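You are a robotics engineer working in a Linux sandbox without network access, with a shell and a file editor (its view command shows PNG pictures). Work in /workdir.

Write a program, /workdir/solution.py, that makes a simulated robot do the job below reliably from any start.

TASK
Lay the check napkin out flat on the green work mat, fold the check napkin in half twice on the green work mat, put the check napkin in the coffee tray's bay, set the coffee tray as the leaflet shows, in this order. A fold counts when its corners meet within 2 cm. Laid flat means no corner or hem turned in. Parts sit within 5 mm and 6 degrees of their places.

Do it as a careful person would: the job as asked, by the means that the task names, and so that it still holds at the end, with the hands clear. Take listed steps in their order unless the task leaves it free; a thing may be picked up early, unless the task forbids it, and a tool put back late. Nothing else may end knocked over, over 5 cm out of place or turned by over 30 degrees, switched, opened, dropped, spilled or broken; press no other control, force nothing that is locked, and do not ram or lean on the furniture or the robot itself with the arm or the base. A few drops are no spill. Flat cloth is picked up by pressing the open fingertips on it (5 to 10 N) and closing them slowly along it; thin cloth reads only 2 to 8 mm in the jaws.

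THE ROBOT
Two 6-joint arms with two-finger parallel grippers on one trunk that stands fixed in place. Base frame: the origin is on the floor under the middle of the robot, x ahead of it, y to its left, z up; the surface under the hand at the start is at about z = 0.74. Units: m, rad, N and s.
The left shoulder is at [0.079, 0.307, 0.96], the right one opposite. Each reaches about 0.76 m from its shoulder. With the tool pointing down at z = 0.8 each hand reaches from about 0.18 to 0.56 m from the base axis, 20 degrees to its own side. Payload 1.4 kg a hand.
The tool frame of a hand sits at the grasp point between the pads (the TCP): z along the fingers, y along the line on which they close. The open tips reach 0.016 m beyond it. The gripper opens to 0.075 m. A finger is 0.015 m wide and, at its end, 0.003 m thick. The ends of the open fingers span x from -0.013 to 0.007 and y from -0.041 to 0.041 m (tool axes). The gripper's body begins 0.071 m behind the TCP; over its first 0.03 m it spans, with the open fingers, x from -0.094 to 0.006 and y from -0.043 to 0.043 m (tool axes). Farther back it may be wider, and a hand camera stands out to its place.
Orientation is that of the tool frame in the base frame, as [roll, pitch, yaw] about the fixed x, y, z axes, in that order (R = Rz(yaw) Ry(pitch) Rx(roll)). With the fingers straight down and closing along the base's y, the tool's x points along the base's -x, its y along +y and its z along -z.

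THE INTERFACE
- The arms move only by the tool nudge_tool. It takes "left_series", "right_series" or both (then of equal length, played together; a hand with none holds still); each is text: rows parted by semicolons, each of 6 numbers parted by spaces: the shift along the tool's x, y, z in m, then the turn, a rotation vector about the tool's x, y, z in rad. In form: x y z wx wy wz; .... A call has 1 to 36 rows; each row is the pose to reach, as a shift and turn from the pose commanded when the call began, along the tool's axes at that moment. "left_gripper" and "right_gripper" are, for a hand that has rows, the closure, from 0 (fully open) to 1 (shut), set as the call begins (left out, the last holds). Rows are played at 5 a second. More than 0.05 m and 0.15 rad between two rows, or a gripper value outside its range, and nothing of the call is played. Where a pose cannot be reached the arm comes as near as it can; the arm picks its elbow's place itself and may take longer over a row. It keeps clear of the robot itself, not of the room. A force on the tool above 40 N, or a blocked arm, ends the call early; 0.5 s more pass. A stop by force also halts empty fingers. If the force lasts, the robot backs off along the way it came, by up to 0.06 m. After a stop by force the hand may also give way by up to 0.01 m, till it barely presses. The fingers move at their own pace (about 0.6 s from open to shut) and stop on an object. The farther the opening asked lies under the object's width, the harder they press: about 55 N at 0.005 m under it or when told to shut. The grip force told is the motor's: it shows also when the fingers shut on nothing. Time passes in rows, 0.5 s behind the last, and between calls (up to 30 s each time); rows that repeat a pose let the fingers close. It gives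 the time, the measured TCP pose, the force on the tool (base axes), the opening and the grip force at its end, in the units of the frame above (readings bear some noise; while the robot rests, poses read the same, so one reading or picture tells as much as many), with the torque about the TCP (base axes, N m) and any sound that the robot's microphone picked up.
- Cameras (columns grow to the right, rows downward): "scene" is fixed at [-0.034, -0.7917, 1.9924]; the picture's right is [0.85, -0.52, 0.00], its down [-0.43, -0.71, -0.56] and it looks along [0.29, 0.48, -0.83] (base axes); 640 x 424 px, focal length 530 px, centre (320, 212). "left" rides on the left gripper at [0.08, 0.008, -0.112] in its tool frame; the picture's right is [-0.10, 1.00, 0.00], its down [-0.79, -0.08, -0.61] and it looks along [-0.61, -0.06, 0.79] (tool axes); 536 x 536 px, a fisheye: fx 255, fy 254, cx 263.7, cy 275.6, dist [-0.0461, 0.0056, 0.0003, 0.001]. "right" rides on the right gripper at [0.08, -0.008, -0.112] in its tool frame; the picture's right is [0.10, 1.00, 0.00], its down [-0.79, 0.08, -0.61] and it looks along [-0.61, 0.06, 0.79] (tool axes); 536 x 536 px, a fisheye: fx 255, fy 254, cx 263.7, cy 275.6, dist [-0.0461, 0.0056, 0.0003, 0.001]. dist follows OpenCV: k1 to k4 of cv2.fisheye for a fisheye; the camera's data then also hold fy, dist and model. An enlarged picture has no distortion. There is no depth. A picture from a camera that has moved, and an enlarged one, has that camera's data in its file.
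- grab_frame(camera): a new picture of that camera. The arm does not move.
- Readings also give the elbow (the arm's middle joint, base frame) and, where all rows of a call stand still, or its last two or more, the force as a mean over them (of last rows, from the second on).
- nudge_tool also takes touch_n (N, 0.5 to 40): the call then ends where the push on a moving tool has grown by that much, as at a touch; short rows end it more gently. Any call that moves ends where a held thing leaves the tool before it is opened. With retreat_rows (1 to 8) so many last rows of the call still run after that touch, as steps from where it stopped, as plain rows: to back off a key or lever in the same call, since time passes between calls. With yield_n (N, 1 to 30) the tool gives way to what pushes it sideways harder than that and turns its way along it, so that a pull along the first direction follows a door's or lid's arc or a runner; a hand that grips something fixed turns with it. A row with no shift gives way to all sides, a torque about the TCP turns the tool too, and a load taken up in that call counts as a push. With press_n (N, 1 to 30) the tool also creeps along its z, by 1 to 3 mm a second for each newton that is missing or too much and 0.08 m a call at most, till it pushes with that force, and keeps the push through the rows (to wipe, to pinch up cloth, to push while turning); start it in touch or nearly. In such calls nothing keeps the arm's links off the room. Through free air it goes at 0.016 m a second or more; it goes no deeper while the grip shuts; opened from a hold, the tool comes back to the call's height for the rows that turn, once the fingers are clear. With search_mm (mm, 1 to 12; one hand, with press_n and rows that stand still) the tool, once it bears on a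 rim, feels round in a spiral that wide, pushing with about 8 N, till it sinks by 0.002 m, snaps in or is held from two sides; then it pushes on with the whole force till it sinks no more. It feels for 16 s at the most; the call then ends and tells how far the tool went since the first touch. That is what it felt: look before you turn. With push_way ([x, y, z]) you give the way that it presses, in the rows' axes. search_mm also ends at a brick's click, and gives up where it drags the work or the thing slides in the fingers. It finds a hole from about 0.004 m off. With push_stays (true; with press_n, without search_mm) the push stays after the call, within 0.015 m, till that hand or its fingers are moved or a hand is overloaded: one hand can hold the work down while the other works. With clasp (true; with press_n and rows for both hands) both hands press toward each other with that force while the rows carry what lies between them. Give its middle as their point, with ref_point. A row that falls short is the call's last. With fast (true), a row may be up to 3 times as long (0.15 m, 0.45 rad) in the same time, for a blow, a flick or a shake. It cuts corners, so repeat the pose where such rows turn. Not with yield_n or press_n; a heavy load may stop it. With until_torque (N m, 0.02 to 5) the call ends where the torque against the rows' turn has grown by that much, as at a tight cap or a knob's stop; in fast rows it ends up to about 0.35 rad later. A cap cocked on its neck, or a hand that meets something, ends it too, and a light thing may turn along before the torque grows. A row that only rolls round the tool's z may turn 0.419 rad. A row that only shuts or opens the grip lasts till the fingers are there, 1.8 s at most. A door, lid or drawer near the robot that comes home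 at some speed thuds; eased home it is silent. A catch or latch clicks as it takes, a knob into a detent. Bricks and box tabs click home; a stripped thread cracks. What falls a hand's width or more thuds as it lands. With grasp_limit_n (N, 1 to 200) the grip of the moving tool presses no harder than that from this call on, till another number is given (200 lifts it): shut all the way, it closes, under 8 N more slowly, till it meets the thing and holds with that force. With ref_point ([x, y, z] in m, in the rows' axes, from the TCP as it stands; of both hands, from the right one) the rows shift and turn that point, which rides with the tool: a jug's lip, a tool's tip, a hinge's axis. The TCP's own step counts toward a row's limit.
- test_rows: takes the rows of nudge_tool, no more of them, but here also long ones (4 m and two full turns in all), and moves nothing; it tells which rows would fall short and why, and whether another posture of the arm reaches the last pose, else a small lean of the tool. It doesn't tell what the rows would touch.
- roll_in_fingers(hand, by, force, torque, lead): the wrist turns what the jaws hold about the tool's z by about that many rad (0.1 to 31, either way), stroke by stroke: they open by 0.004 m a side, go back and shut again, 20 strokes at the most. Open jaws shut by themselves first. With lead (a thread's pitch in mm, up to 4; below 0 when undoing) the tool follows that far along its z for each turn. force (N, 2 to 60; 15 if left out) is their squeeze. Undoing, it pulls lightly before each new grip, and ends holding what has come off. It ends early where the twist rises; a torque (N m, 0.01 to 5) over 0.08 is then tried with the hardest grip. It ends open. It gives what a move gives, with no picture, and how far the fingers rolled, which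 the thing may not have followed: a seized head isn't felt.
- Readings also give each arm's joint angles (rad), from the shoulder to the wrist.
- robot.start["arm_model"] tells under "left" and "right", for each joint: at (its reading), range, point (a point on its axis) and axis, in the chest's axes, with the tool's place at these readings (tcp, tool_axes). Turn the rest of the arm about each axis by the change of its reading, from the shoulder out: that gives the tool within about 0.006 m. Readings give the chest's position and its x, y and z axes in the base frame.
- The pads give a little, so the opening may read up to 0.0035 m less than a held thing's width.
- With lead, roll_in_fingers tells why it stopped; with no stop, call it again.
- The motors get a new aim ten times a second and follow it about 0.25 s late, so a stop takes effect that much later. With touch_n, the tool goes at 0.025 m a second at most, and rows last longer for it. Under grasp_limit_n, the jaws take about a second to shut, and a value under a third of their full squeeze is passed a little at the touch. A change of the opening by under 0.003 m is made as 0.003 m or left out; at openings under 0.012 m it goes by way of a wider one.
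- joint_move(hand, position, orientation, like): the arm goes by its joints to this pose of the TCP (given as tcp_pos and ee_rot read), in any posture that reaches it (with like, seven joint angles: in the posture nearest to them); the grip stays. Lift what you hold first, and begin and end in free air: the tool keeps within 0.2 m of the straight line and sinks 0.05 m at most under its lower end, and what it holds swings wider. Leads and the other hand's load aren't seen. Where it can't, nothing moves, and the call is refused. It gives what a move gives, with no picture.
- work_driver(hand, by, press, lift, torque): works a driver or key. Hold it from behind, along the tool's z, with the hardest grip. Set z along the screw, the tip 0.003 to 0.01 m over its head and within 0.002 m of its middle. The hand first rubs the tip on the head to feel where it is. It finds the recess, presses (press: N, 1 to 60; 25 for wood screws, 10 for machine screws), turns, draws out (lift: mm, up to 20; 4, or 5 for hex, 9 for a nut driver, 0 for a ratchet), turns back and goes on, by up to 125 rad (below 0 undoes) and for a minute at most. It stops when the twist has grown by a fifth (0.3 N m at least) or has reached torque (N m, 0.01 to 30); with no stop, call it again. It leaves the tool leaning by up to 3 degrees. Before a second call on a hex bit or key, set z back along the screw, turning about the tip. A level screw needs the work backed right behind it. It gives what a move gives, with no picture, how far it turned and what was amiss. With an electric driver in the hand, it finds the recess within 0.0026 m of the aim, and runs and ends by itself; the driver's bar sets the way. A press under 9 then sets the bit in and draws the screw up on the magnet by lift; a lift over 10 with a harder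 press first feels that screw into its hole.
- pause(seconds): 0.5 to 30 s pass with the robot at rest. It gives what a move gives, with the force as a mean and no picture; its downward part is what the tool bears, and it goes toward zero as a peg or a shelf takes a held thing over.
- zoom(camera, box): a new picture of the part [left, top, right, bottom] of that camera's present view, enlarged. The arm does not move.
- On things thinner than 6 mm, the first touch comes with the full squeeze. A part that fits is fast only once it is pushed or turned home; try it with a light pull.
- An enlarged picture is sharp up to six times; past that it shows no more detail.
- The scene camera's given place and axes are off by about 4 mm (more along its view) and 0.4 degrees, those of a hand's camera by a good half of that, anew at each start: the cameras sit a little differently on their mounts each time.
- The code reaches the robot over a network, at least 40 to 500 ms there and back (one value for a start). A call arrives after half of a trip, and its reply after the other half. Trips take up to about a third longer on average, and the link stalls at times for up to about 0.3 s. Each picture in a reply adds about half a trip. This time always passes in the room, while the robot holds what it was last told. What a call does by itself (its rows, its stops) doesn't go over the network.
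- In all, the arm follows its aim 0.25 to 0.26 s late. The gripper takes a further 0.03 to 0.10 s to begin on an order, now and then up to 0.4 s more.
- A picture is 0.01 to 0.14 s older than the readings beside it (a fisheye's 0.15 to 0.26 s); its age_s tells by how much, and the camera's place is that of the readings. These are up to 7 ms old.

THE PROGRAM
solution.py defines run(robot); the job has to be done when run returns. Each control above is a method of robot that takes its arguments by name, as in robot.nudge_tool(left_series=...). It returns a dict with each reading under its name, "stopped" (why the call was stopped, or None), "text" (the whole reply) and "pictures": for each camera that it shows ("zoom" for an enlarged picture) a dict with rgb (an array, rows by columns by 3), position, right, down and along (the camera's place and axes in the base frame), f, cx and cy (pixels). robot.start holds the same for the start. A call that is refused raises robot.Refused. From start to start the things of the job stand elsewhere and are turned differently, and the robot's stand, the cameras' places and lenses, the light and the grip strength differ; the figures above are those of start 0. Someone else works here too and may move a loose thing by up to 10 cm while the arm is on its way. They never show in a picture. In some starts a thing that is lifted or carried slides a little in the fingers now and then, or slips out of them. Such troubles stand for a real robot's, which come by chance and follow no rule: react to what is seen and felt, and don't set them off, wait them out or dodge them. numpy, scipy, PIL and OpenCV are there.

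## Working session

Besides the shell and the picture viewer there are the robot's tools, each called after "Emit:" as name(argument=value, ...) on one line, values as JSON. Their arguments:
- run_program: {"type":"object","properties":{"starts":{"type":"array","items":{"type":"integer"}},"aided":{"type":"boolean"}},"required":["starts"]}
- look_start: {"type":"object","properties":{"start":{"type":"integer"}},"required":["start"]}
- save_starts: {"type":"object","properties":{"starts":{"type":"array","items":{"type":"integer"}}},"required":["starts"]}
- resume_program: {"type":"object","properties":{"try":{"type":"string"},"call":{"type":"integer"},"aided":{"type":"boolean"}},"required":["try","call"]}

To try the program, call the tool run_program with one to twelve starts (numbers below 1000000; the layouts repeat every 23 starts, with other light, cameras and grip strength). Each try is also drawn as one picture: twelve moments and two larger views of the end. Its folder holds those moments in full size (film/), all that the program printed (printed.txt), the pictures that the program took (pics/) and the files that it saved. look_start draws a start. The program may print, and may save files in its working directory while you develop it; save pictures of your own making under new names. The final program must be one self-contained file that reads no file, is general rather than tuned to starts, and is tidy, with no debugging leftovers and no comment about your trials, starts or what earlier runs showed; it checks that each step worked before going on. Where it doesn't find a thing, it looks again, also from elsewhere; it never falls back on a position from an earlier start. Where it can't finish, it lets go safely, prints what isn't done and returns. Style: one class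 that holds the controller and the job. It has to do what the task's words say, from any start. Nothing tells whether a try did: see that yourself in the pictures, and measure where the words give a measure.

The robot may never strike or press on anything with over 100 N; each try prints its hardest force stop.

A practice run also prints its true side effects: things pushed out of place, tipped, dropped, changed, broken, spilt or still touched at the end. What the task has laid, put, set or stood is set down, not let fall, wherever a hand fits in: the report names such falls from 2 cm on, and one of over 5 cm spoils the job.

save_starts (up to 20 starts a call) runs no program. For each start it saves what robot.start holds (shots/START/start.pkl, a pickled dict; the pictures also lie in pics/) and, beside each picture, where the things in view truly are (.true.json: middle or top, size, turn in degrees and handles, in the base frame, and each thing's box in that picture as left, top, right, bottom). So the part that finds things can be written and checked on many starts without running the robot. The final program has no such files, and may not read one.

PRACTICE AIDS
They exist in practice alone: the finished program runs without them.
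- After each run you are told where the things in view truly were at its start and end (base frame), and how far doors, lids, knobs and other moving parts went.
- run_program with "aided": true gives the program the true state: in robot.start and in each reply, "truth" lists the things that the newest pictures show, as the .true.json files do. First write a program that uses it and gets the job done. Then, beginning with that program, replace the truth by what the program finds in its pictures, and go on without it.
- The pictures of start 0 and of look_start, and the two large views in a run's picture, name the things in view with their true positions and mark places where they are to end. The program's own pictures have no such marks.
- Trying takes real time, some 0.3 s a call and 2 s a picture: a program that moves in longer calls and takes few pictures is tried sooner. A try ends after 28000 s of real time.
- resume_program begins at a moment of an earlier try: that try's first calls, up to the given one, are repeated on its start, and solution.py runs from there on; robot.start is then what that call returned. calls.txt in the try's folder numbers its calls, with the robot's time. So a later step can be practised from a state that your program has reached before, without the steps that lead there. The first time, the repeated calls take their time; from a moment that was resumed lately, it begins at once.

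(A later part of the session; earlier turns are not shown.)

```bash
cd /workdir && cat src/k_motion.py src/dev.py ex.py
```

```text
class Trouble(Exception):
    """A step did not work."""


class CoffeeJob:
    """Controls the two arms and does the job."""

    def __init__(self, robot):
        self.robot = robot
        self.reply = robot.start
        self.arms = {hand: self.make_arm(hand) for hand in HANDS}
        self.mounts = {hand: self.mount(hand, robot.start["pictures"][hand]) for hand in HANDS}
        self.goal = {}
        self.sightings = []     # of the cork insert; the calibration rests on them
        self.trays = []         # each pose in which the coffee tray was seen, the present one last
        self.tray_moved = True
        self.mat_edge = None
        self.crockery = None
        self.tried = []         # where the napkin couldn't be taken hold of
        self.last_step = None   # toward laying it flat
        self.done = 0           # how many of the leaflet's steps
        for hand in HANDS:
            self.take_reading_as_goal(hand)

    # ------------------------------------------------------------ moving

    def make_arm(self, hand):
        model, chest = self.reply["arm_model"][hand], np.array(self.reply["chest position"])
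        limits = np.array(model["range"])[JOINTS]
        arm = {"at": np.array(model["at"])[JOINTS], "axis": unit(np.array(model["axis"])[JOINTS]),
               "point": np.array(model["point"])[JOINTS] + chest, "tcp": model["tcp"] + chest,
               "axes": Rotation.from_matrix(np.transpose(model["tool_axes"])).as_matrix(),
               "low": limits[:, 0] + [0.1, 0.1, 0.45, 0.1, 0.1, 0.06],
               "high": limits[:, 1] - [0.1, 0.1, 0.1, 0.07, 0.1, 0.06], "error": np.zeros(12)}
        return {**arm, "home": inverse(arm, [0.35, 0.3 * SIDE[hand], 0.9], pointing(0))[0]}

    def shoulder(self, hand):
        return self.arms[hand]["point"][0, :2]

    def reading(self, hand):
        """Joint angles, TCP and tool axes as the motors tell them."""
        return (np.array(self.reply[f"{hand}_joint angles"])[JOINTS],
                np.array(self.reply[f"{hand}_tcp_pos"]),
                Rotation.from_euler("xyz", self.reply[f"{hand}_ee_rot"]).as_matrix())

    def corrected(self, hand, reading, error):
        joints, tcp, axes = reading
        model_tcp, model_axes = forward(self.arms[hand], joints[None])[:2]
        tip, true_axes, _ = true_pose(self.arms[hand], joints[None], error)
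        return tip[0] + tcp - model_tcp[0], true_axes[0] @ model_axes[0].T @ axes

    def pose(self, hand):
        return self.corrected(hand, self.reading(hand), self.arms[hand]["error"])

    def width(self, hand):
        return self.reply[f"{hand}_grip_width"]

    def take_reading_as_goal(self, hand):
        joints, tcp, axes = self.reading(hand)
        self.arms[hand].update(joints=joints, sent=joints, aim=(tcp, axes), lag=np.zeros(6), pressing=False)
        self.goal[hand] = self.pose(hand)

    def move(self, paths, pace=0.045, hold=0, opening=None, push=None, **options):
        """Lead hands through poses, in step with each other. Paths maps a hand to one pose or to
        a list; opening maps a hand to its jaws' width; push to a force with which it presses
        on arriving, or all the way if it presses already."""
        paths = {h: path if isinstance(path, list) else [path] for h, path in paths.items()}
        rows = {hand: [self.goal[hand]] for hand in paths}
        for targets in zip(*paths.values()):
            legs = [(rows[hand][-1], target) for hand, target in zip(paths, targets)]
            turns = [rotation_vector(start[1].T @ end[1]) for start, end in legs]
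            count = int(np.ceil(max(1, *(length(end[0] - start[0]) / pace for start, end in legs),
                                    *(length(turn) / 0.13 for turn in turns))))
            for hand, (start, end), turn in zip(paths, legs, turns):
                rows[hand] += [(start[0] + share * (end[0] - start[0]), start[1] @ rotation(share * turn))
                               for share in np.arange(1, count + 1) / count]
        plans = {hand: leaning_inverse(self.arms[hand], *map(np.array, zip(*rows[hand][1:])))
                 for hand in paths}
        if not all(reached.all() for _, reached in plans.values()):
            raise Trouble("a pose is out of reach")
        series = {}
        for hand, (joints, _) in plans.items():
            arm, series[hand] = self.arms[hand], []
            for row in joints:
                arm["lag"] = np.clip(arm["lag"] + row - arm["joints"], -FRICTION_LAG, FRICTION_LAG)
                arm["joints"] = row
                series[hand].append(row + arm["lag"])
            if push and hand in push:
                bends = true_pose(arm, joints, arm["error"])[2][..., :3] @ push[hand] / STIFFNESS
                if arm["pressing"]:
                    series[hand] = list(series[hand] + bends)
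                else:
                    series[hand] += [series[hand][-1] + share * bends[-1] for share in (0.5, 1.0)]
            arm["pressing"] = bool(push) and hand in push
            self.goal[hand] = rows[hand][-1]
        count = max(map(len, series.values())) + hold
        self.play({hand: joints + joints[-1:] * (count - len(joints))
                   for hand, joints in series.items()}, opening, **options)

    def play(self, series, opening=None, slips=False, **options):
        """Send rows of joint angles as tool poses, within the limits of a row and of a call."""
        knots = {h: np.array([self.arms[h]["sent"], *rows]) for h, rows in series.items()}
        needs = []
        for hand, joints in knots.items():
            tcp, axes = forward(self.arms[hand], joints)[:2]
            needs += [length(np.diff(tcp, axis=0)) / 0.047,
                      length(rotation_vector(axes[:-1].transpose(0, 2, 1) @ axes[1:])) / 0.142]
        counts = np.maximum(np.ceil(np.max(needs, 0)), 1).astype(int)
        fine = {hand: np.vstack([np.linspace(a, b, n + 1)[1:] for a, b, n in zip(q, q[1:], counts)])
                for hand, q in knots.items()}
        for hand, width in (opening or {}).items():
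            options[f"{hand}_gripper"] = float(np.clip(1 - width / JAW, 0, 1))
        for first in range(0, counts.sum(), 36):
            for hand, joints in fine.items():
                arm, joints = self.arms[hand], joints[first:first + 36]
                tcp, axes = forward(arm, joints)[:2]
                start, frame = arm["aim"]
                rows = np.c_[(tcp - start) @ frame, rotation_vector(frame.T @ axes)]
                options[f"{hand}_series"] = ";".join(" ".join(f"{v:.6f}" for v in row) for row in rows)
                arm.update(sent=joints[-1], aim=(tcp[-1], axes[-1]))
            self.reply = self.robot.nudge_tool(**options)
            if self.reply["stopped"] or (counts.sum() > 1 and any("out of reach" in key for key in self.reply)):
                for hand in series:
                    self.take_reading_as_goal(hand)
                if slips and "left the tool" in (self.reply["stopped"] or ""):
                    self.pr("SLIP")
                    return self.play({hand: [joints[-1]] for hand, joints in fine.items()})
                raise Trouble(self.reply["stopped"] or "an arm fell short")

    def jaws(self, opening, rows=1, **options):
        self.play({hand: [self.arms[hand]["sent"]] * rows for hand in opening}, opening, **options)

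    def settle(self, hands, within=0.002, tries=3):
        """Work against the joints' friction till the fingertips stand over their goals."""
        for _ in range(tries):
            series = {}
            for hand in hands:
                arm, (tip, axes) = self.arms[hand], self.pose(hand)
                want, want_axes, jacobian = (x[0] for x in true_pose(arm, arm["joints"][None], arm["error"]))
                if length((want - tip) * [1, 1, 0.4]) > within:
                    miss = np.linalg.solve(jacobian.T, np.r_[want - tip, rotation_vector(want_axes @ axes.T)])
                    trail = (arm["sent"] - arm["joints"] + miss) * np.sign(miss)
                    lag = np.sign(miss) * np.clip(trail, 0.7 * FRICTION_LAG, 3 * FRICTION_LAG)
                    arm["lag"] = np.where(np.abs(miss) > 0.002, lag, arm["sent"] - arm["joints"])
                    series[hand] = [arm["joints"] + arm["lag"]]
            if not series:
                return
            self.play(series)

    def raised(self, hand, z=CLEAR):
        tip, axes = self.goal[hand]
        return at_height(tip, max(tip[2], z)), axes

    def travel(self, targets, height=CLEAR, **options):
        """Go up, across and down to poses."""
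        self.move({hand: [self.raised(hand, height), (at_height(tip, max(tip[2], height)), axes), (tip, axes)]
                   for hand, (tip, axes) in targets.items()}, **options)

    def parked(self, hand):
        return at_height(self.shoulder(hand) + 0.24 * way(35 * SIDE[hand]), 0.97), pointing(20 * SIDE[hand], 10)

    def stance(self, hand, place, headings, heights=(TABLE, CLEAR), lean_cost=0.7, most_lean=45):
        """The cheapest (heading, lean) in which the hand reaches a place at these heights, or None.
        Headings holds (heading, cost) pairs."""
        bearing = heading_of(place[:2] - self.shoulder(hand))
        options = sorted((cost + lean_cost * lean + 0.1 * abs(wrap(heading - bearing)), wrap(heading), lean)
                         for heading, cost in headings if abs(wrap(heading - bearing)) < 108
                         for lean in range(0, most_lean + 1, 5))
        if not options:
            return None
        axes = np.array([pointing(heading, lean) for _, heading, lean in options])
        good = (place[0] + axes[:, 0] @ BULK[:, :3].T - BULK[:, 3]).min(1) > TRUNK
        axes = axes @ rotation([0, 0.09, 0])        # pressing bends the wrist
        for z in heights:
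            good &= inverse(self.arms[hand], np.tile(at_height(place, z), (len(axes), 1)), axes)[1]
        return options[good.argmax()][1:] if good.any() else None

    def room(self, poses, spare=0.0):
        """How far the arms in these poses stay from the crockery and, less a spare, from each other."""
        balls = []
        for hand, (tip, axes) in poses.items():
            joints = leaning_inverse(self.arms[hand], tip[None], axes[None])[0]
            tip, axes, _ = true_pose(self.arms[hand], joints, self.arms[hand]["error"])
            elbow, wrist = forward(self.arms[hand], joints)[2][0, 2:4]
            balls.append(np.r_[np.c_[tip + BULK[:, :3] @ axes[0].T, BULK[:, 3]],
                               np.c_[np.linspace(elbow, wrist, 6), np.full(6, 0.045)]])
        every = np.vstack(balls)
        beyond = np.c_[np.abs(unplaced(self.crockery, every)) - CROCKERY_HALF + 0.02, every[:, 2] - TABLE - 0.082]
        gaps = [length(np.maximum(beyond, 0)) - every[:, 3]]
        gaps += [length(a[:, None, :3] - b[:, :3]) - a[:, None, 3] - b[:, 3] - spare for a, b in permutations(balls, 2)]
        return min(gap.min() for gap in gaps)

    def attempt(self, action, *arguments, **options):
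        """Whether an action goes through."""
        try:
            action(*arguments, **options)
        except (Trouble, self.robot.Refused) as trouble:
            self.pr("ATTEMPT", trouble)
            return False
        return True

    def withdraw(self):
        """Take the hands to their parking poses. A call that ended early has left the motors'
        aim unknown, so each is given its pose outright."""
        for hand in HANDS + HANDS[:1]:
            self.attempt(self.travel, {hand: self.parked(hand)})
        for hand, arm in self.arms.items():
            tcp, axes = arm["aim"]
            self.attempt(lambda: setattr(self, "reply", self.robot.joint_move(
                hand=hand, position=list(tcp), orientation=list(Rotation.from_matrix(axes).as_euler("xyz")),
                like=list(np.insert(arm["sent"], 2, 0)))))
            self.pr("SYNC", hand, self.reply["text"][:150].replace("\n", " "), 1000 * (self.pose(hand)[0] - self.goal[hand][0]))

    # ------------------------------------------------------------ looking

    def look(self, camera):
        """A new view, taken at rest; a hand camera's place is corrected by the calibration."""
        for _ in range(4):
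            picture = self.robot.grab_frame(camera=camera)["pictures"][camera]
            view = {**picture, "camera": camera,
                    "axes": np.array([picture[axis] for axis in ("right", "down", "along")])}
            if camera == "scene":
                return view
            view.update(reading=self.reading(camera), opening=self.width(camera), mount=self.mount(camera, picture))
            if length(view["mount"][0] - self.mounts[camera][0]) < 0.001:
                break
            self.reply = self.robot.pause(seconds=0.5)
        return self.calibrated(view)

    def mount(self, hand, picture):
        """Where a hand's camera sits, from the fingertips and in the tool's axes."""
        _, tcp, axes = self.reading(hand)
        return ((picture["position"] - tcp) @ axes - [0, 0, TIP],
                np.array([picture[axis] for axis in ("right", "down", "along")]) @ axes)

    def calibrated(self, view):
        hand = view["camera"]
        if hand == "scene":
            return view
        error = self.arms[hand]["error"]
        tip, axes = self.corrected(hand, view["reading"], error)
        return {**view, "hand": (tip, axes), "position": tip + axes @ (view["mount"][0] + error[9:]),
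                "axes": view["mount"][1] @ axes.T}

    def viewpoint(self, hand, place, z=1.03, back=0.10, turn=0.0):
        """A pose from which the hand's camera sees a place clear of the fingers."""
        offset = place[:2] - self.shoulder(hand)
        reach = np.clip(length(offset) - back, 0.2, 0.42)
        lean = 20 + 60 * max(0, length(offset) - back - reach)
        return (at_height(self.shoulder(hand) + reach * unit(offset), z),
                pointing(heading_of(offset) + turn, min(lean, 45)))

    @property
    def tray(self):
        return self.trays[-1]

    def cork_middle(self):
        return placed(self.tray, [np.mean(CORK_SPAN[:2]), 0])

    def rough_trays(self, view, guess, known):
        """Poses from which to fit the coffee tray: where it is thought to be, then where its cork
        is found. Each comes with the view to use and the share of the outline that must fit."""
        if guess is None:
            area = (0.65, -0.2), (0.2, 0.35), np.arange(-48, 49, 4)
        else:
            area = placed(guess, [np.mean(CORK_SPAN[:2]), 0]), (0.13, 0.13), guess[2] + np.arange(-32, 33, 4)
            if known:
                yield guess, view, 0.7
        trials = [view] if known else [shifted(view, np.r_[np.radians(tilt) * view["axes"][0], 0, 0, 0],
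                                               view["hand"][0]) for tilt in (-8, -4, 0, 4, 8)]
        (score, tray), trial = max(((search_cork(t, *area), t) for t in trials), key=lambda found: found[0][0])
        if score > 0.25:
            yield tray, trial, 0.35 if score > 0.65 else 0.55
< truncated lines 275-298 >
...alse
        back = about_z(tray[2]).T
        spreads, directions = np.linalg.eigh(4 * covariance + np.diag(np.square(noise)))
        self.sightings.append({
            "camera": camera, "reading": view.get("reading", (pivot, frame)), "tray": len(self.trays) - 1,
            "place": back @ (pivot + change[3:] - at_height(tray, 0.0)),
            "axes": back @ rotation(change[:3]) @ frame,
            "weight": (directions / np.sqrt(np.abs(spreads))).T})
        self.calibrate()
        return True

    def calibrate(self):
        """Fit both arms' errors and the coffee tray's poses to the sightings."""
        def misses(state):
            errors, out = dict(zip(HANDS, state[:24].reshape(2, 12))), []
            for arm, error in zip(self.arms.values(), errors.values()):
                at_home = np.diff(forward(arm, arm["home"] + [0 * error[:6], error[:6]])[0], axis=0)[0]
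                out.append((error + np.r_[np.zeros(6), at_home, 0, 0, 0]) / ARM_SPREAD)
            for seen in self.sightings:
                tray, camera = state[24:].reshape(-1, 3)[seen["tray"]], seen["camera"]
                place, axes = seen["reading"][-2:]
                if camera != "scene":
                    place, axes = self.corrected(camera, seen["reading"], errors[camera])
                    place = place + axes @ errors[camera][9:]
                turn = about_z(tray[2])
                out.append(seen["weight"] @ np.r_[rotation_vector(turn @ seen["axes"] @ axes.T),
                                                  turn @ seen["place"] + at_height(tray, 0.0) - place])
            return np.concatenate(out)

        start = np.concatenate([self.arms[hand]["error"] for hand in HANDS] + self.trays)
        scale = np.r_[ARM_SPREAD, ARM_SPREAD, [0.01, 0.01, 2] * len(self.trays)]
        state = least_squares(misses, start, loss="soft_l1", f_scale=2, x_scale=scale, max_nfev=6).x
        self.trays = list(state[24:].reshape(-1, 3))
        for hand, error in zip(HANDS, state[:24].reshape(2, 12)):
            self.arms[hand]["error"] = error

    def survey(self):
        """Find the coffee tray, the mat and the crockery tray, and calibrate both hands."""
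        self.travel({hand: self.parked(hand) for hand in HANDS}, opening=dict.fromkeys(HANDS, JAW))
        views = [self.look("scene")]
        self.sight_tray(views[0])
        for hand, other in (("right", "left"), ("left", "right")):
            for attempt, (z, back, turn) in enumerate(((1.03, 0.14, 15), (0.98, 0.06, -15), (1.06, 0.18, 0),
                                                       (0.98, 0.02, 0), (1.06, 0.24, -25))):
                place = self.cork_middle() if self.trays else np.array([0.65, -0.4 + 0.1 * attempt])
                self.travel({hand: self.viewpoint(hand, place, z, back, turn), other: self.parked(other)}, hold=1)
                views.append(self.look(hand))
                self.sight_tray(views[-1])
                if sum(seen["camera"] == hand for seen in self.sightings) == 2:
                    break
            else:
                raise Trouble(f"the {hand} hand's camera doesn't find the coffee tray")
        for place in ((0.42, 0.25), (0.42, 0.45), (0.5, 0.1)):
            self.travel({"left": self.viewpoint("left", np.array(place))}, hold=1)
            views.append(self.look("left"))
            self.mat_edge, self.crockery, score = survey_mat([self.calibrated(view) for view in views], self.tray)
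            self.pr('MAT',self.mat_edge,self.crockery,score)
            if score > 0.5:
                return
        raise Trouble("the crockery tray isn't found")

    # ------------------------------------------------------------ sliding the coffee tray

    def find_tray(self, hand, guess=None):
        for z, back, turn in ((0.96, 0.12, 0), (1.04, 0.16, 20), (1.04, 0.08, -20)):
            cork = placed(self.tray if guess is None else guess, [np.mean(CORK_SPAN[:2]), 0])
            self.travel({hand: self.viewpoint(hand, cork, z, back, turn)}, hold=1)
            if self.sight_tray(self.look(hand), guess) or self.sight_tray(self.look("scene"), guess):
                return
        raise Trouble("the coffee tray isn't found")

    def rim_grip(self, poses):
        """A place on the bay's rim and the tool's axes, both in the tray's frame, by which the
        right hand can lead the tray through these poses."""
        grips = [((x, side * RIM[1]), 0) for x in (-0.06, -0.11, -0.16) for side in (-1, 1)]
        grips.insert(0 if abs(poses[0][2] - poses[-1][2]) > 45 else len(grips), ((-RIM[0], 0.0), -90))
        for lean in (0, 10, 20, 30):
            for place, turn in grips:
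                tips = [at_height(placed(pose, place), z) for pose in poses for z in (TABLE + 0.008, CLEAR)]
                axes = [pointing(pose[2] + turn, lean) for pose in poses for _ in range(2)]
                if min(tip[0] for tip in tips) > 0.2 and inverse(self.arms["right"], tips, axes)[1].all():
                    return np.array(place), pointing(turn, lean)
        raise Trouble("the coffee tray's rim is out of reach")

    def route_to(self, target):
        """Poses of the coffee tray on a way that keeps it clear of what stands farther back. It
        makes a quarter turn on the right, about the end of its bay."""
        if abs(target[2] - self.tray[2]) > 45:
            stops = [[max(target, self.tray, key=lambda pose: pose[2])[0], -0.31, 90]]
        else:
            nearer = min(self.tray[0], target[0])
            stops = [[nearer, *self.tray[1:]], [nearer, *target[1:]]]
        ends = [np.r_[placed(np.array(pose), [-RIM[0], 0]), pose[2]] for pose in (self.tray, *stops, target)]
        steps = np.vstack([np.linspace(a, b, 7)[1:] for a, b in zip(ends, ends[1:])
                           if length((b - a) * [1, 1, 0.002]) > 0.005])
        return [np.r_[placed(end, [RIM[0], 0]), end[2]] for end in steps]

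    def slide_tray(self, target, within=0.02):
        """Slide the coffee tray over the table by its rim to a pose."""
        hand = "right"
        for _ in range(5):
            if length(self.tray[:2] - target[:2]) < within and abs(self.tray[2] - target[2]) < 8:
                return
            route = self.route_to(target)
            place, axes = self.rim_grip([self.tray] + route)

            def on_rim(pose, z=TABLE + 0.0095):
                return at_height(placed(pose, place), z), about_z(pose[2]) @ axes

            self.travel({hand: on_rim(self.tray, TABLE + 0.07), "left": self.parked("left")},
                        opening={hand: 0.028}, hold=1)
            planned = self.tray
            if not self.sight_tray(self.look(hand)):
                self.find_tray(hand)
                self.travel({hand: on_rim(self.tray, TABLE + 0.07)})
            if length(self.tray[:2] - planned[:2]) > 0.02:
                continue
            self.move({hand: [on_rim(self.tray, TABLE + 0.04), on_rim(self.tray)]}, pace=0.02)
            self.settle([hand], within=0.003, tries=2)
            self.jaws({hand: 0}, grasp_limit_n=200)
            if 0.003 < self.width(hand) < 0.012:
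                self.move({hand: [on_rim(pose) for pose in route]}, pace=0.025)
                guess = target
            else:
                guess = self.tray
            self.jaws({hand: 0.022})
            self.tray_moved = True
            self.find_tray(hand, guess)
        raise Trouble("the coffee tray doesn't go where it should")

import pickle, time
np.set_printoptions(precision=4,suppress=True,linewidth=170)
A=np.array
class Tap:
    def __init__(s,robot,job): s.r=robot; s.job=job; s.start=robot.start; s.Refused=getattr(robot,'Refused',Exception); s.n=0
    def __getattr__(s,name):
        def f(**k):
            r=getattr(s.r,name)(**k); s.n+=1
            if r.get('truth') is not None: s.job.truth=r['truth']
            return r
        return f
class Dev(CoffeeJob):
    def __init__(s,robot):
        s.logf=open('log.txt','w'); s.t0=time.time(); s.truth=robot.start.get('truth'); s.nv=0
        CoffeeJob.__init__(s,Tap(robot,s))
    def pr(s,*a): print(*a,file=s.logf,flush=True)
    def play(s,series,opening=None,**o):
        import sys
        f=sys._getframe(1); names=[]
        while f and len(names)<3:
            if f.f_code.co_name not in('move','travel','<lambda>'): names.append(f.f_code.co_name)
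            f=f.f_back
        try: CoffeeJob.play(s,series,opening,**o)
        except Trouble as e:
            s.pr('TROUBLE',e,[(k,v) for k,v in s.reply.items() if 'out of reach' in k]); raise
        finally:
            for h in series:
                p,R=s.pose(h)
                s.pr(' ','<'.join(names[:2]),'c%d'%s.robot.n,'t',s.reply['clock'],int(time.time()-s.t0),h[0],p.round(3),'err',((p-s.goal[h][0])*1000).round(0),'F',s.reply[h+'_contact_force'],'w',s.width(h),s.reply[h+'_grip_force'])
    def look(s,camera):
        v=CoffeeJob.look(s,camera); s.nv+=1
        import sys
        d={k:x for k,x in v.items() if k!='rgb'}; d['truth']=s.truth; d['by']=sys._getframe(1).f_code.co_name; d['png']=cv2.imencode('.png',v['rgb'])[1]; d['widths']={h:s.width(h) for h in HANDS}; d['poses']={h:s.pose(h) for h in HANDS}
        pickle.dump(d,open('view%03d.pkl'%s.nv,'wb')); s.pr('  view',s.nv,camera,d['by'])
        return v
    def sight_tray(s,view,guess=None):
        t=time.process_time(); r=CoffeeJob.sight_tray(s,view,guess)
        s.pr('SIGHT',view['camera'],s.tray.round(4) if r else None,len(s.trays),[np.r_[np.degrees(s.arms[h]['error'][:6]),1000*s.arms[h]['error'][6:]].round(1).tolist() for h in HANDS],'cpu %.1f'%(time.process_time()-t)); return r
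    def thing(s,n):
        t=s.truth['things'] if isinstance(s.truth,dict) else s.truth
        return [x for x in t if x['name']==n][0]
    def nap(s,tag=''):
        n=[x for x in (s.truth['things'] if isinstance(s.truth,dict) else s.truth or []) if x['name']=='check napkin']
        if not n: return np.zeros((0,3))
        n=n[0]; s.pr('NAP',tag,n['own_corners'],n['lies_open'],n['top_z']); return np.array(n['own_corners'])

    def save(s,tag):
        d={k:v for k,v in s.__dict__.items() if k not in('robot','logf','reply','t0')}; d['calls']=s.robot.n
        pickle.dump(d,open('state_%s.pkl'%tag,'wb')); s.pr('SAVED',tag,'call',s.robot.n,'clock',s.reply['clock'])
    def top(s,hand,place,tag='',z=1.04,back=0.12,turn=0):
        s.travel({hand:s.viewpoint(hand,A(place),z,back,turn)},hold=1); v=s.look(hand)
        im=from_above(v,grid(place,0.27,0.001),TABLE+0.002)[::-1,::-1,::-1].astype(np.uint8).copy()
        C=s.nap(tag)
        for i,c in enumerate(C): cv2.putText(im,str(i),(int(270-(c[1]-place[1])*1000)-4,int(270-(c[0]-place[0])*1000)+4),0,0.45,(255,0,0),1)
        cv2.imwrite('top%03d_%s.png'%(s.nv,tag),im); return C
    P={}
    def snap(s,tag):
        for h in s.P.get('snap',()):
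            im=s.robot.grab_frame(camera=h)['pictures'][h]['rgb']; s.ns=getattr(s,'ns',0)+1
            cv2.imwrite('snap%03d_%s_%s.png'%(s.ns,h[0],tag),im[110:340,130:400,::-1])
    def find_napkin(s):
        n=CoffeeJob.find_napkin(s); C=s.nap('look')
        im=cv2.resize(np.ascontiguousarray(n['rgb'][::-1,::-1,::-1]).astype(np.uint8),None,fx=1.5,fy=1.5); top=n['places'][-1,-1]
        px=lambda p:tuple(int(x) for x in np.rint(((top-A(p)[:2])[::-1]/CELL+.5)*1.5-.5))
        for i,c in enumerate(C): cv2.putText(im,str(i),px(c+A([-.005,.005,0])),0,0.45,(255,0,0),1)
        s.im=im; s.top_=top; s.imname='top%03d.png'%s.nv; cv2.imwrite(s.imname,im); s.save('v%d'%s.nv); return n
    def pinch(s,napkin,grips,*a,**k):
        px=lambda p:tuple(int(x) for x in np.rint(((s.top_-A(p)[:2])[::-1]/CELL+.5)*1.5-.5))
        for p,h,*l in grips.values():
            for sg in(1,-1): cv2.line(s.im,px(p+sg*.02*way(h+90)-.006*way(h)),px(p+sg*.02*way(h+90)+.01*way(h)),(0,0,0),2)
        cv2.imwrite(s.imname,s.im); return CoffeeJob.pinch(s,napkin,grips,*a,**k)
def resumed(robot,path):
    s=Dev.__new__(Dev); s.__dict__.update(pickle.load(open(path,'rb'))); s.logf=open('log.txt','w'); s.t0=time.time()
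    s.robot=Tap(robot,s); s.robot.n=s.calls; s.reply=robot.start; s.__dict__.setdefault('tried',[]); s.__dict__.setdefault('last_step',[])
    for arm in s.arms.values(): arm.setdefault('pressing',False)
    if 'home' not in s.arms['left']:
        for h,arm in s.arms.items(): arm['error']=np.zeros(12); arm['home']=inverse(arm,[0.35,0.3*SIDE[h],0.9],pointing(0))[0]
        s.calibrate(); s.calibrate(); s.mounts={h:(A([0.0804,0.0079*SIDE[h],-0.128]),None) for h in HANDS}
    return s
def variant():
    import glob
    return max(int(f.split('/')[-1][:3]) for f in glob.glob('/workdir/runs/*'))
def lay4(j,tag):
    n=[x for x in (j.truth['things'] if isinstance(j.truth,dict) else j.truth or []) if x['name']=='check napkin']
    if not n: return
    C=A(n[0]['own_corners']); D=length(C[:,None]-C)[np.triu_indices(4,1)]
    j.pr('L',tag,'open',n[0]['lies_open'],'y',(1000*(C[:,1]-C[1,1])).round().astype(int).tolist(),'x',(1000*(C[:,0]-C[1,0])).round().astype(int).tolist(),'z',(1000*(C[:,2]-TABLE)).round().astype(int).tolist(),'D',np.sort(1000*D).round().astype(int).tolist(),'top %d'%(1000*(n[0]['top_z']-TABLE)),'hz %d'%(1000*(j.pose('right')[0][2]-TABLE)),'t',j.reply['clock'])
Dev.lay4=lay4
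def truth_parts(t):
    t=t['things'] if isinstance(t,dict) else t
    return [(x['name'].split()[-1],A([*x['centre'][:2],x['foot_top_z'][0]]),x) for x in t if x['name'].split()[-1] in PARTS]
def note(j,tag,kind,miss):
    out=''
    if j.truth:
        try:
            if tag.startswith('close'):
                p=min([p for kk,p,x in truth_parts(j.truth) if kk==kind],key=lambda p:length(p-miss)); miss=miss-p
            else:
                k=j.thing('coffee tray'); T=A([*k['centre'][:2],k['yaw']+90]); seat=seat_of(T,*SETTING[j.done-(tag=='set')])
                p,x=min([(p,x) for kk,p,x in truth_parts(j.truth) if kk==kind],key=lambda r:length(r[0]-seat)); out='true %s tilt %s'%((1000*(p-seat)).round(0),x['tilt'])
        except Exception as e: out=repr(e)
    j.pr('N',tag,kind,(1000*miss).round(1),out,'F',j.reply['left_contact_force'],'w',j.width('left'))
Dev.note=note
def found(j,r):
    T=truth_parts(j.truth) if j.truth else []
    j.pr('FOUND',*['%s %.2f/%d'%(k[:3],s,min(999,1000*min([length(q[:2]-p[:2]) for kk,q,_ in T if kk==k]+[9]))) for s,k,p in r])
Dev.found=found
def snap_set(j,kind):
    if j.truth: j.look('left'); j.note('set',kind,np.zeros(3))
Dev.snap_set=snap_set
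def layout(j):
    import json
    c=A(j.thing('crockery tray')['centre'][:2])
    def at(s):
        t=json.load(open(f'/workdir/shots/{s}/pics/000_scene.true.json'))['things']
        return A([x for x in t if x['name']=='crockery tray'][0]['centre'][:2])
    return min(range(23),key=lambda s:length(at(s)-c))
def begin(robot):
    j=Dev(robot); j.survey(); j.clear_the_mat(); return j
def guarded(j,f):
    try: f()
    except Exception as e:
        import traceback; j.pr('END',traceback.format_exc()[-900:])
```

```bash
cd /workdir && cat src/l_cloth.py
```

```text
    # ------------------------------------------------------------ handling the napkin

    def read_napkin(self, view, middle, half=0.29):
        off_limits = [(self.tray, TRAY_HALF + 0.008), (self.crockery, CROCKERY_HALF + 0.008)]
        return read_napkin(view, middle, off_limits, half)

    def find_napkin(self):
        """Look at the napkin from above, and from elsewhere till a view shows all of it."""
        work = self.work + [NAPKIN / 2, 0]
        place, best = self.napkin_at, None
        for hand, z, back, aside in (("right", 1.04, 0.12, 0), ("right", 1.08, 0.12, -0.15), ("left", 1.06, 0.12, 0.1),
                                     ("left", 1.08, 0.18, 0.25), ("right", 1.08, 0.18, -0.3)):
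            place = place if best or place is self.napkin_at and not aside else work + [0, aside]
            self.travel({h: self.viewpoint(h, place, z, back) if h == hand else self.parked(h) for h in HANDS}, hold=1)
            napkin = self.read_napkin(self.look(hand), place)
            if napkin and (not best or napkin["area"] > best["area"] or napkin["cut"].sum() < 8):
                best, place = napkin, napkin["middle"]
                if napkin["cut"].sum() < 8:
                    break
        if not best:
            raise Trouble("the napkin isn't found")
        self.napkin_at = best["middle"]
        return best

    def refined(self, hand, napkin, place):
        """A place on the napkin, corrected by a close look from the hand that hovers over it."""
        closer = self.read_napkin(self.look(hand), place, 0.25)
        ahead = -0.012 * self.goal[hand][1][:2, 0]
        shift, fit = shift_between(napkin, closer, place + ahead) if closer else (np.zeros(2), 0)
        self.pr("SHIFT", hand, shift, fit)
        if fit < 0.7 or length(shift) > 0.035:
            raise Trouble("the napkin has moved")
        return place + shift

    def holds_cloth(self, hand):
        return 0.0007 < self.width(hand) < 0.02

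    def press_on_cloth(self, grips, shifts=None, opening=None):
        """Press the fingertips on the mat. The arms give a little toward their shoulders."""
        poses = {}
        for hand, (place, *stance) in grips.items():
            place = place + 0.002 * unit(place - self.shoulder(hand)) + (shifts[hand] if shifts else 0)
            poses[hand] = standing(place, 0.002, *stance)
        self.move(poses, pace=0.015, opening=opening, push=dict.fromkeys(grips, -7 * UP), slips=True)

    def work_jaws(self, grips, start, end, outward):
        """Take the pressed jaws from one opening to another, while each hand moves so that only
        its outward fingertip slides."""
        for width in np.linspace(start, end, 5)[1:]:
            shifts = {hand: (width - start) / 2 * outward[hand] for hand in grips}
            self.press_on_cloth(grips, shifts, dict.fromkeys(grips, width) if end > start else None)
            if end < start:
                self.jaws(dict.fromkeys(grips, width), grasp_limit_n=30, slips=True)

    def hover(self, grips, opening):
        """Go over grips, which map a hand to (place, heading, lean[, tilt]), to look closely."""
        poses = {hand: standing(place, 0.085, *stance) for hand, (place, *stance) in grips.items()}
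        self.travel({**{hand: self.parked(hand) for hand in HANDS}, **poses},
                    opening=dict.fromkeys(grips, opening), hold=1)

    def come_down(self, grips):
        self.move({hand: standing(place, 0.022, *stance) for hand, (place, *stance) in grips.items()}, pace=0.03)
        self.settle(grips, within=0.002, tries=2)
        self.press_on_cloth(grips)

    def centre(self, hand, napkin, aim, grip):
        """Come down anew till a place on the napkin lies midway between the pressed fingertips."""
        place, *stance = grip
        for left in (2, 1, 0):
            tip, axes = self.pose(hand)
            miss = (self.refined(hand, napkin, aim) - tip[:2]) @ axes[:2, 1]
            self.pr("MISS", hand, (1000 * miss * axes[:2, 1]).round(1), self.reply[hand + "_moment"], self.width(hand))
            if abs(miss) < 0.002 or not left:
                return
            place = place + 0.8 * miss * axes[:2, 1]
            self.come_down({hand: (place, *stance)})

    def pinch(self, napkin, aims, outward=None, exact=False):
        """Pinch up the napkin at the grips over which the hands hover. With outward, only the
        fingertip on that side slides."""
        grips = {hand: (self.refined(hand, napkin, place), *stance) for hand, (place, *stance) in aims.items()}
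        self.come_down(grips)
        for hand in grips if exact else ():
            self.centre(hand, napkin, aims[hand][0], grips[hand])
        self.snap("press")
        if outward:
            self.work_jaws(grips, SCOOP, 0, outward)
        for limit in (30, 200):
            self.jaws(dict.fromkeys(grips, 0), grasp_limit_n=limit, slips=True)
        self.snap("shut")
        self.move({hand: self.raised(hand, TABLE + 0.012) for hand in grips}, pace=0.01, slips=True)
        self.pr("W", [self.width(hand) for hand in grips])
        if not all(map(self.holds_cloth, grips)):
            raise Trouble("a pinch came up empty")

    def scoop(self, napkin, edge, inward, heading):
        """Take all layers at an edge: one fingertip holds them down while the other, set on the
        mat beside them, pushes them up against it. Gives the place of the grip."""
        grips = {"right": (edge + (PLEAT - SCOOP / 2) * inward, heading, 0, 2.5 * inward @ way(heading + 90))}
        self.hover(grips, SCOOP)
        self.pinch(napkin, grips, {"right": -inward})
        return self.goal["right"][0][:2]

    def let_go(self, opening=PINCH):
        self.jaws(dict.fromkeys(HANDS, opening))
        self.snap("open")
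        self.move({hand: self.raised(hand) for hand in HANDS})

    def span(self):
        return length(self.pose("left")[0] - self.pose("right")[0])

    def held(self, grips, middle, z, span, along=90, lean=10):
        """Both hands' poses, with the line from the right to the left one turned to a heading."""
        turn = wrap(along - heading_of(grips["left"][0] - grips["right"][0]))
        poses = {}
        for hand, (_, heading, _) in grips.items():
            place = middle + SIDE[hand] * span / 2 * way(along)
            bearing = heading_of(place - self.shoulder(hand))
            heading = bearing + np.clip(wrap(heading - bearing) + turn, -103, 103)
            facing = -SIDE[hand] * way(along) @ way(heading)
            poses[hand] = at_height(place, TABLE + z), pointing(heading, lean + facing * np.clip(250 * (0.24 - span), 0, 25))
        return poses

    def lay(self, grips, start, end, drop, span, tilt, swing=None):
        """Lay what hangs by its drop from both hands, drawing it from one place to another. The
        fingertips tilt ahead, so that a hem can't roll under, or back, so that a fold lies even.
        Where stubs hang beside the grips, the hands swing (back, inward) as these land."""
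        run, back = length(end - start), unit(start - end)
        spare = max(run - drop - 0.02, 0)
        steps = [(run, drop + 0.015, 0), (run - 0.03 - 0.7 * spare, drop - 0.015 - 0.2 * spare, 0),
                 (0.058 + 0.5 * spare, 0.055, 0)]
        if swing:
            rear, slack = swing[0], np.clip(span - 0.178, 0, 2 * swing[1])
            steps += [(0.03, 0.042, 0), (0.008 - 0.3 * rear, 0.034, 0), (0.008 + 0.35 * rear, 0.02, 0.7 * slack),
                      (0.008 + 0.7 * rear, 0.008, slack), (0.008 + 0.7 * rear, 0.004, slack), (0, 0.004, 0)]
        else:
            steps += [(0.008 + 0.5 * spare, 0.02, 0), (0.004, 0.012, 0), (0, 0.006, 0)]
        tilted = rotation(np.radians(tilt) * np.cross(UP, np.r_[back, 0]))
        poses = [{hand: (tip, tilted @ axes if z < 0.06 else axes)
                  for hand, (tip, axes) in self.held(grips, end + short * back, z, span - slack).items()}
                 for short, z, slack in steps]
        self.move(poses[0], pace=0.035, hold=3)
        self.snap("high")
        for part, pace in ((poses[1:5], 0.028), (poses[5:], 0.009)) if swing else ((poses[1:], 0.028),):
            self.move({hand: [pose[hand] for pose in part] for hand in HANDS}, pace=pace)
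            self.snap("down")

    def grips_near(self, hand, napkin, tip, line):
        """Grips on a tip of the outline, as (cost, (place, heading, lean)). A pinch takes best
        where it closes along the weave with both fingertips on the cloth."""
        places = napkin["places"][napkin["mask"] & (length(napkin["places"] - tip) < 0.06)]
        places = places[np.argsort(length(places - tip))]
        weave = looked_up(napkin, "weave", places).mean()
        inward = unit(places.mean(0) - tip)
        options = [(tip + 0.02 * inward, heading_of(inward) + turn, cost)
                   for turn, cost in ((0, 50), (180, 55), (45, 75), (-45, 75), (90, 90), (-90, 90))]
        for heading in np.degrees(np.angle(weave)) / 4 + np.arange(0, 360, 90) if abs(weave) > 0.4 else ():
            fits = pinchable(napkin, places, heading)
            if fits.any() and length(places[fits.argmax()] - tip) < 0.048:
                options.append((places[fits.argmax()], heading, 12 * abs(np.sin(np.radians(heading - line)))))
        grips = []
        for place, heading, cost in sorted(options, key=lambda option: option[2]):
            stance = len(grips) < 3 and self.stance(
                hand, place, [(heading + turn, abs(turn)) for turn in (0, 10, -10)], most_lean=40)
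            for lean in (stance[1], stance[1] + 20) if stance else ():
                if lean <= 40:
                    grips.append((cost + 0.7 * lean, (place, stance[0], lean)))
        return grips

    def has_room(self, grips):
        """Whether the hands can take these grips and carry the napkin by them."""
        span = length(grips["left"][0] - grips["right"][0])
        poses = [{hand: standing(place, z, *stance) for hand, (place, *stance) in grips.items()} for z in (0, 0.11)]
        poses.append(self.held(grips, self.work + [0.15, 0], 0.33, span - PINCH))
        return span > 0.12 and all(self.room(pose, spare=0.025) > 0.008 for pose in poses)

    def hem_grips(self, napkin, tried):
        """Grips that close along the best far hem near its two ends, or None. Hems near the places
        in tried come last."""
        plans = []
        for worth, ends in hems_of(napkin) if napkin["area"] > 0.37 else ():
            grips = {}
            for hand, (place, heading) in zip(HANDS, ends[::-1]):
                stance = self.stance(hand, place, [(heading - 90 + turn, abs(turn)) for turn in (0, 10, -10)])
                if stance and abs(wrap(heading - 90)) < 65:
                    grips[hand] = place, *stance
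            if len(grips) == 2 and length(ends[0][0] - ends[1][0]) > 0.205 and self.has_room(grips):
                middle = (ends[0][0] + ends[1][0]) / 2
                cost = sum(0.1 * abs(heading) + 0.2 * lean for _, heading, lean in grips.values())
                cost += sum(25 * (length(middle - place) < 0.07) for place in tried)
                plans.append((500 * worth - cost, len(plans), grips))
                self.pr("  hem", round(500 * worth), round(cost), [(g[0].round(3), round(g[1]), g[2]) for g in grips.values()])
        return max(plans)[2] if plans and max(plans)[0] > 0 else None

    def tip_grips(self, napkin, tried):
        """Grips on both ends of the napkin's longest reach that the hands can get at."""
        pairs = [(length(left - right) - 0.1 * abs(unit(left - right)[0])
                  - sum(0.2 * (length((left + right) / 2 - place) < 0.03) for place in tried), left, right)
                 for left, right in permutations(tips_of(napkin), 2) if left[1] > right[1]]
        for _, left, right in sorted(pairs, key=lambda pair: -pair[0]):
            line = heading_of(left - right)
            choices = product(self.grips_near("left", napkin, left, line), self.grips_near("right", napkin, right, line))
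            for choice in sorted(choices, key=lambda choice: choice[0][0] + choice[1][0]):
                grips = dict(zip(HANDS, (grip for _, grip in choice)))
                if self.has_room(grips):
                    return grips
        raise Trouble("the napkin is out of reach")

    def hang(self, grips, z=0.345):
        """Lift the napkin and draw it taut between the hands. Gives their distance."""
        over = self.work + [0.15, 0]
        span = min(self.span() - 0.006, 0.29)
        self.travel(self.held(grips, over, z, span), height=TABLE + 0.15, pace=0.035)
        while span < 0.34 and span - self.span() < 0.006:
            span += 0.008 if span < 0.25 else 0.012
            self.move(self.held(grips, over, z, span))
        self.pr("SPAN", span, self.span())
        self.nap("hang")
        return self.span() - 0.003

    def spread_by_tips(self, napkin, grips):
        """Lift the heap by two tips and draw it out toward the robot."""
        self.hover(grips, PINCH)
        self.pinch(napkin, grips)
        span = self.hang(grips)
        self.lay(grips, self.work + [0.36, 0], self.work + [0.026, 0], 0.24 if span > 0.3 else 0.3, span, 30)
        self.let_go()

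    def spread_by_hem(self, napkin, grips):
        """Lift the napkin by a hem, lay it down with the same face up and stroke out the pinches."""
        left, right = (grips[hand][0] for hand in HANDS)
        self.hover(grips, PINCH)
        self.pinch(napkin, {"left": grips["left"]})
        tip, axes = self.goal["left"]
        self.move({"left": (at_height(tip[:2] + 0.015 * unit(right - left), TABLE + 0.04), axes)}, pace=0.015)
        self.pinch(napkin, {"right": grips["right"]})
        span = self.hang(grips)
        start, end = self.work - [0.05, 0], self.work + [0.31, 0]
        down = {}
        for hand in HANDS:
            place = end + SIDE[hand] * span / 2 * way(90)
            down[hand] = place, *(self.stance(hand, place, [(0, 0), (-10 * SIDE[hand], 10)], (TABLE, TABLE + 0.05)) or (0, 45))
        self.lay(grips, start, end, 0.32, span, max(lean for _, _, lean in down.values()) - 10,
                 swing=(0.02, 0.026))
        self.press_on_cloth(down)
        self.work_jaws(down, 0, PINCH + 0.002, {hand: SIDE[hand] * way(90) for hand in HANDS})
        self.snap("ironed")
        self.move({hand: self.raised(hand) for hand in HANDS})

    def spread_by_sides(self, napkin):
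        """Lift the napkin by both sides and lay it down double, the top half the longer. Both
        halves hang free and are drawn out, which undoes what is turned in at their hems."""
        line, grips = 90 + weave_heading(napkin), {}
        for hand in HANDS:
            places = napkin["middle"] + 0.025 * way(line + 90) + SIDE[hand] * np.arange(0, 0.2, CELL)[:, None] * way(line)
            heading = line + 90 + 90 * SIDE[hand]
            grips[hand] = places[np.flatnonzero(np.r_[True, pinchable(napkin, places[1:], heading)])[-1]], heading, 10
        if not self.has_room(grips):
            raise Trouble("the napkin's sides are out of reach")
        self.hover(grips, PINCH)
        self.pinch(napkin, grips)
        self.lay(grips, self.work + [0.3, 0], self.work, 0.215, self.hang(grips, 0.25), -25)
        self.let_go(0.02)

    def turn_napkin(self, napkin, angle):
        """Turn the napkin under two fingertips and slide it to the work place."""
        def fingertips(middle, radius, turned, z):
            return {hand: standing(middle + SIDE[hand] * radius * way(90 + turned), z, turned - 20 * SIDE[hand])
                    for hand in HANDS}

        start, end = napkin["middle"], self.work + [NAPKIN / 2, 0]
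        detour = np.array([min(end[0], self.mat_edge + 0.23), end[1]]) - (start + end) / 2
        angle = np.clip(1.12 * angle, -115, 115)        # the cloth falls behind
        radii = np.arange(0.09, 0.161, 0.005)
        depths = [looked_up(napkin, "depth", start + side * radii[:, None] * way(90 - angle / 2)) for side in (-1, 1)]
        radius = radii[np.minimum(*depths) > 0.025].max(initial=0.09)
        push = dict.fromkeys(HANDS, -7 * UP)
        self.travel(fingertips(start, radius, -angle / 2, 0.035), opening=dict.fromkeys(HANDS, 0))
        self.move(fingertips(start, radius, -angle / 2, 0.002), pace=0.012, push=push)
        path = [fingertips(start + share * (end - start) + np.sin(np.pi * share) * detour, radius,
                           (share - 0.5) * angle, 0.002) for share in np.linspace(0.125, 1, 8)]
        self.move({hand: [poses[hand] for poses in path] for hand in HANDS}, pace=0.018, push=push)
        self.move({hand: self.raised(hand) for hand in HANDS})

    def spread(self, napkin):
        """One step toward lying flat. A heap is drawn out by its tips and then by a hem. What
        stays turned in after that is brought to the front or back, and hung from the sides."""
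        self.napkin_at = self.work + [NAPKIN / 2, 0]
        if napkin["area"] > 0.66 and self.last_step != "sides":
            angle = best_turn(napkin)
            if self.last_step != "turn" and (abs(angle) > 25 or length(napkin["middle"] - self.napkin_at) > 0.07):
                self.last_step = "turn"
                return self.turn_napkin(napkin, angle)
            self.last_step = "sides"
            return self.spread_by_sides(napkin)
        self.last_step = "hem"
        grips, spread = self.hem_grips(napkin, self.tried), self.spread_by_hem
        if not grips:
            grips, spread = self.tip_grips(napkin, self.tried), self.spread_by_tips
        self.tried = self.tried[-3:] + [(grips["left"][0] + grips["right"][0]) / 2]
        spread(napkin, grips)
        self.tried = []

    def fold_lengthwise(self, napkin):
        """Pinch up both ends of the middle line, lift the napkin by them and lay it down double."""
        middles = side_middles(napkin)
        first = (middles @ way(90)).argmax()
        right, left = halving_thread(napkin, heading_of(middles[first] - middles[first - 2]))
        line = heading_of(left - right)
        grips = {hand: (end - SIDE[hand] * self.P.get("inset", 0.023) * way(line), line + 90 + 90 * SIDE[hand], 10)
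                 for hand, end in zip(HANDS, (left, right))}
        self.hover(grips, self.P.get("ridge", 0.034))
        self.pinch(napkin, grips, exact=True)
        left, right = (self.goal[hand][0][:2] for hand in HANDS)
        span = length(left - right)
        self.move(self.held(grips, (left + right) / 2, 0.205, span, line), pace=0.025)
        self.pr("SPAN", span, self.span())
        self.nap("hang")
        self.lay(grips, self.fold_at + [0.255, 0], self.fold_at, 0.175, span, -25)
        self.let_go(0.02)
        self.napkin_at = self.fold_at + [NAPKIN / 4, 0]

    def fold_over(self, napkin):
        """Carry the left end of the doubled napkin over onto the right one, turning the hand with
        it. The grip leaves the hem curled back, so that is smoothed out."""
        hand = "right"
        end, start = sorted(side_middles(napkin), key=lambda middle: middle[1])[::3]
        across, heading = unit(end - start), heading_of(start - end) - 90
        landing = end - (PLEAT + 0.002) * across
        self.hover({hand: (landing, heading)}, SCOOP)
        landing = self.refined(hand, napkin, landing)
        grip = self.scoop(napkin, start, across, heading)
        radius = length(landing - grip) / 2
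        self.move({hand: [standing(grip + (1 - np.cos(np.radians(angle))) / 2 * (landing - grip),
                                   0.013 + 0.85 * radius * np.sin(np.radians(angle)) ** 1.3, heading,
                                   tilt=np.interp(angle, [60, 160], [0, 55]))
                          for angle in (15, 35, 60, 90, 120, 145, 165, 180)]}, pace=0.02)
        self.jaws({hand: 0.016})
        tip, axes = self.goal[hand]
        self.move({hand: (tip - 0.07 * axes[:, 2] + 0.02 * UP, axes)}, pace=0.02)
        self.lay4("out")
        for aside in (0.055, 0, -0.055):
            self.smooth(landing + PLEAT * across + aside * way(heading), heading)
        self.napkin_at = end - NAPKIN / 4 * across

    def smooth(self, hem, heading):
        """Hold the napkin down near its fold with the left hand, and wipe its top half out to the
        right, past a place on its hem, with one fingertip of the right hand."""
        def pin(z):
            return standing(hem + 0.145 * way(heading + 90), z, heading, tilt=-45)

        def wipe(short, z):
            return standing(hem + (short - JAW / 2) * way(heading + 90), z, heading, tilt=-6)

        self.travel({"left": pin(0.03), "right": wipe(0.095, 0.05)}, TABLE + 0.06, opening={"left": 0, "right": JAW})
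        self.move({"left": pin(0.003)}, pace=0.015, push={"left": -9 * UP})
        self.move({"right": [wipe(0.095, 0.024), wipe(0.095, 0.002), wipe(-0.012, 0.002)]}, pace=0.013)
        self.move({hand: self.raised(hand, TABLE + 0.06) for hand in HANDS})
        self.lay4("smoothed")

    def put_in_bay(self, napkin):
        """Take the folded napkin by its far hems, turn it to the right and draw it over the rim
        into the bay. Held by its hems, its layers can't shift."""
        hand = "right"
        folds, hems = sorted(side_middles(napkin), key=lambda middle: middle[0])[::3]
        heading = heading_of(hems - folds) + 90
        grip = self.scoop(napkin, hems, unit(folds - hems), heading)
        self.travel({hand: standing(grip + [0.01, 0], 0.06, heading)}, TABLE + 0.06, pace=0.022)
        left = way(self.tray[2] + 90)
        end = placed(self.tray, [BAY, 0]) - (NAPKIN / 4 - PLEAT) * left
        rim = end + 0.19 * left
        turned = grip + min(length(rim - grip) / 2, 0.1) * unit(rim - grip) + [0.03, 0]
        self.move({hand: [standing(turned, 0.06, (heading + 2 * self.tray[2]) / 3)] + [
            standing(place, z, self.tray[2]) for place, z in ((rim, 0.06), (end + 0.04 * left, 0.06), (end, 0.026))]},
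            pace=0.022)
        self.jaws({hand: 0.06})
        self.move({hand: self.raised(hand)})

    def napkin_in_bay(self):
        """What a view from above shows of the napkin in and round the bay, or None."""
        bay = placed(self.tray, [BAY, 0])
        self.travel({"right": self.viewpoint("right", bay, 1.02), "left": self.parked("left")}, hold=1)
        view = self.look("right")
        self.sight_tray(view)
        return read_napkin(self.calibrated(view), bay, [], 0.22)

    def folds_in(self, napkin):
        """How many even folds the napkin's outline shows, or None where it isn't neat."""
        corners, short, stray = quadrangle(napkin)
        sides = np.sort(length(corners - np.roll(corners, 1, 0)))
        self.pr("QUAD area %.2f" % napkin["area"], corners.round(3).tolist(), "short", short.round(3), "stray %.3f" % stray, "sides", sides.round(3))
        for folds, (parts, leeway) in enumerate((([1, 1, 1, 1], 0.01), ([2, 2, 1, 1], 0.012), ([2, 2, 2, 2], 0.016))):
            if max(short.max(), stray) < leeway and np.abs(sides - NAPKIN / np.array(parts)).max() < leeway + 0.007:
                return folds
        return None

    def release_napkin(self):
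        """After a failed step: set the napkin down on the mat, open the jaws and take the hands apart."""
        apart = 0.01 * unit((self.pose("left")[0] - self.pose("right")[0]) * [1, 1, 0])
        if self.room(self.goal) < 0.03:
            self.attempt(self.move, {hand: (tip + SIDE[hand] * apart, axes) for hand, (tip, axes) in self.goal.items()})
        holding = {hand: self.goal[hand] for hand in HANDS if self.holds_cloth(hand)}
        if any(tip[2] > TABLE + 0.05 for tip, _ in holding.values()):
            shift = self.work + [0.2, 0] - np.mean([tip[:2] for tip, _ in holding.values()], 0)
            if len(holding) == 1:
                free = next(hand for hand in HANDS if hand not in holding)
                self.attempt(self.travel, {free: self.parked(free)})
            self.attempt(self.move, {hand: [(at_height(tip[:2] + shift, tip[2]), axes),
                                            (at_height(tip[:2] + shift - [0.05, 0], TABLE + 0.03), axes)]
                                     for hand, (tip, axes) in holding.items()}, pace=0.03)
        self.attempt(self.let_go)
        self.withdraw()

    def clear_the_mat(self):
        """Choose where to work, clear of the crockery, and slide the coffee tray to the right of it."""
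        crockery = placed(self.crockery, CROCKERY_HALF * np.array([[1, -1], [-1, -1]]))[:, 1].min()
        self.work = np.array([max(self.mat_edge + 0.035, 0.295), min(0.0, crockery - 0.25)])
        x = max(self.mat_edge + 0.03, 0.305)
        self.fold_at = np.array([x, min(self.work[1], np.sqrt(0.512 ** 2 - (x + 0.066) ** 2) - 0.415)])
        self.napkin_at = self.work + [NAPKIN / 2, 0]
        self.aside = np.array([min(self.work[0] + 0.2, self.mat_edge + 0.28),
                               min(self.work[1] - 0.42, self.fold_at[1] - 0.39), 0])
        self.beside = np.array([max(self.mat_edge + 0.14, 0.34), min(crockery - 0.24, 0.05), 90])
        self.home = self.tray
        self.slide_tray(self.aside)

    def do_napkin(self):
        """Flatten, fold and stow the napkin. A step that leaves it untidy starts this anew."""
        folds = None
        for _ in range(self.P.get("steps", 24)):
            try:
                napkin = self.find_napkin()
                seen = self.folds_in(napkin)
                folds = seen if seen == 0 or (folds is not None and seen in (folds, folds + 1)) else None
                self.lay4("folds %s" % folds)
                if folds == 2:
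                    return self.put_in_bay(napkin)
                {None: self.spread, 0: self.fold_lengthwise, 1: self.fold_over}[folds](napkin)
            except Trouble as trouble:
                self.pr("FAILED", trouble)
                self.release_napkin()
        raise Trouble("the napkin doesn't come out neat")
```

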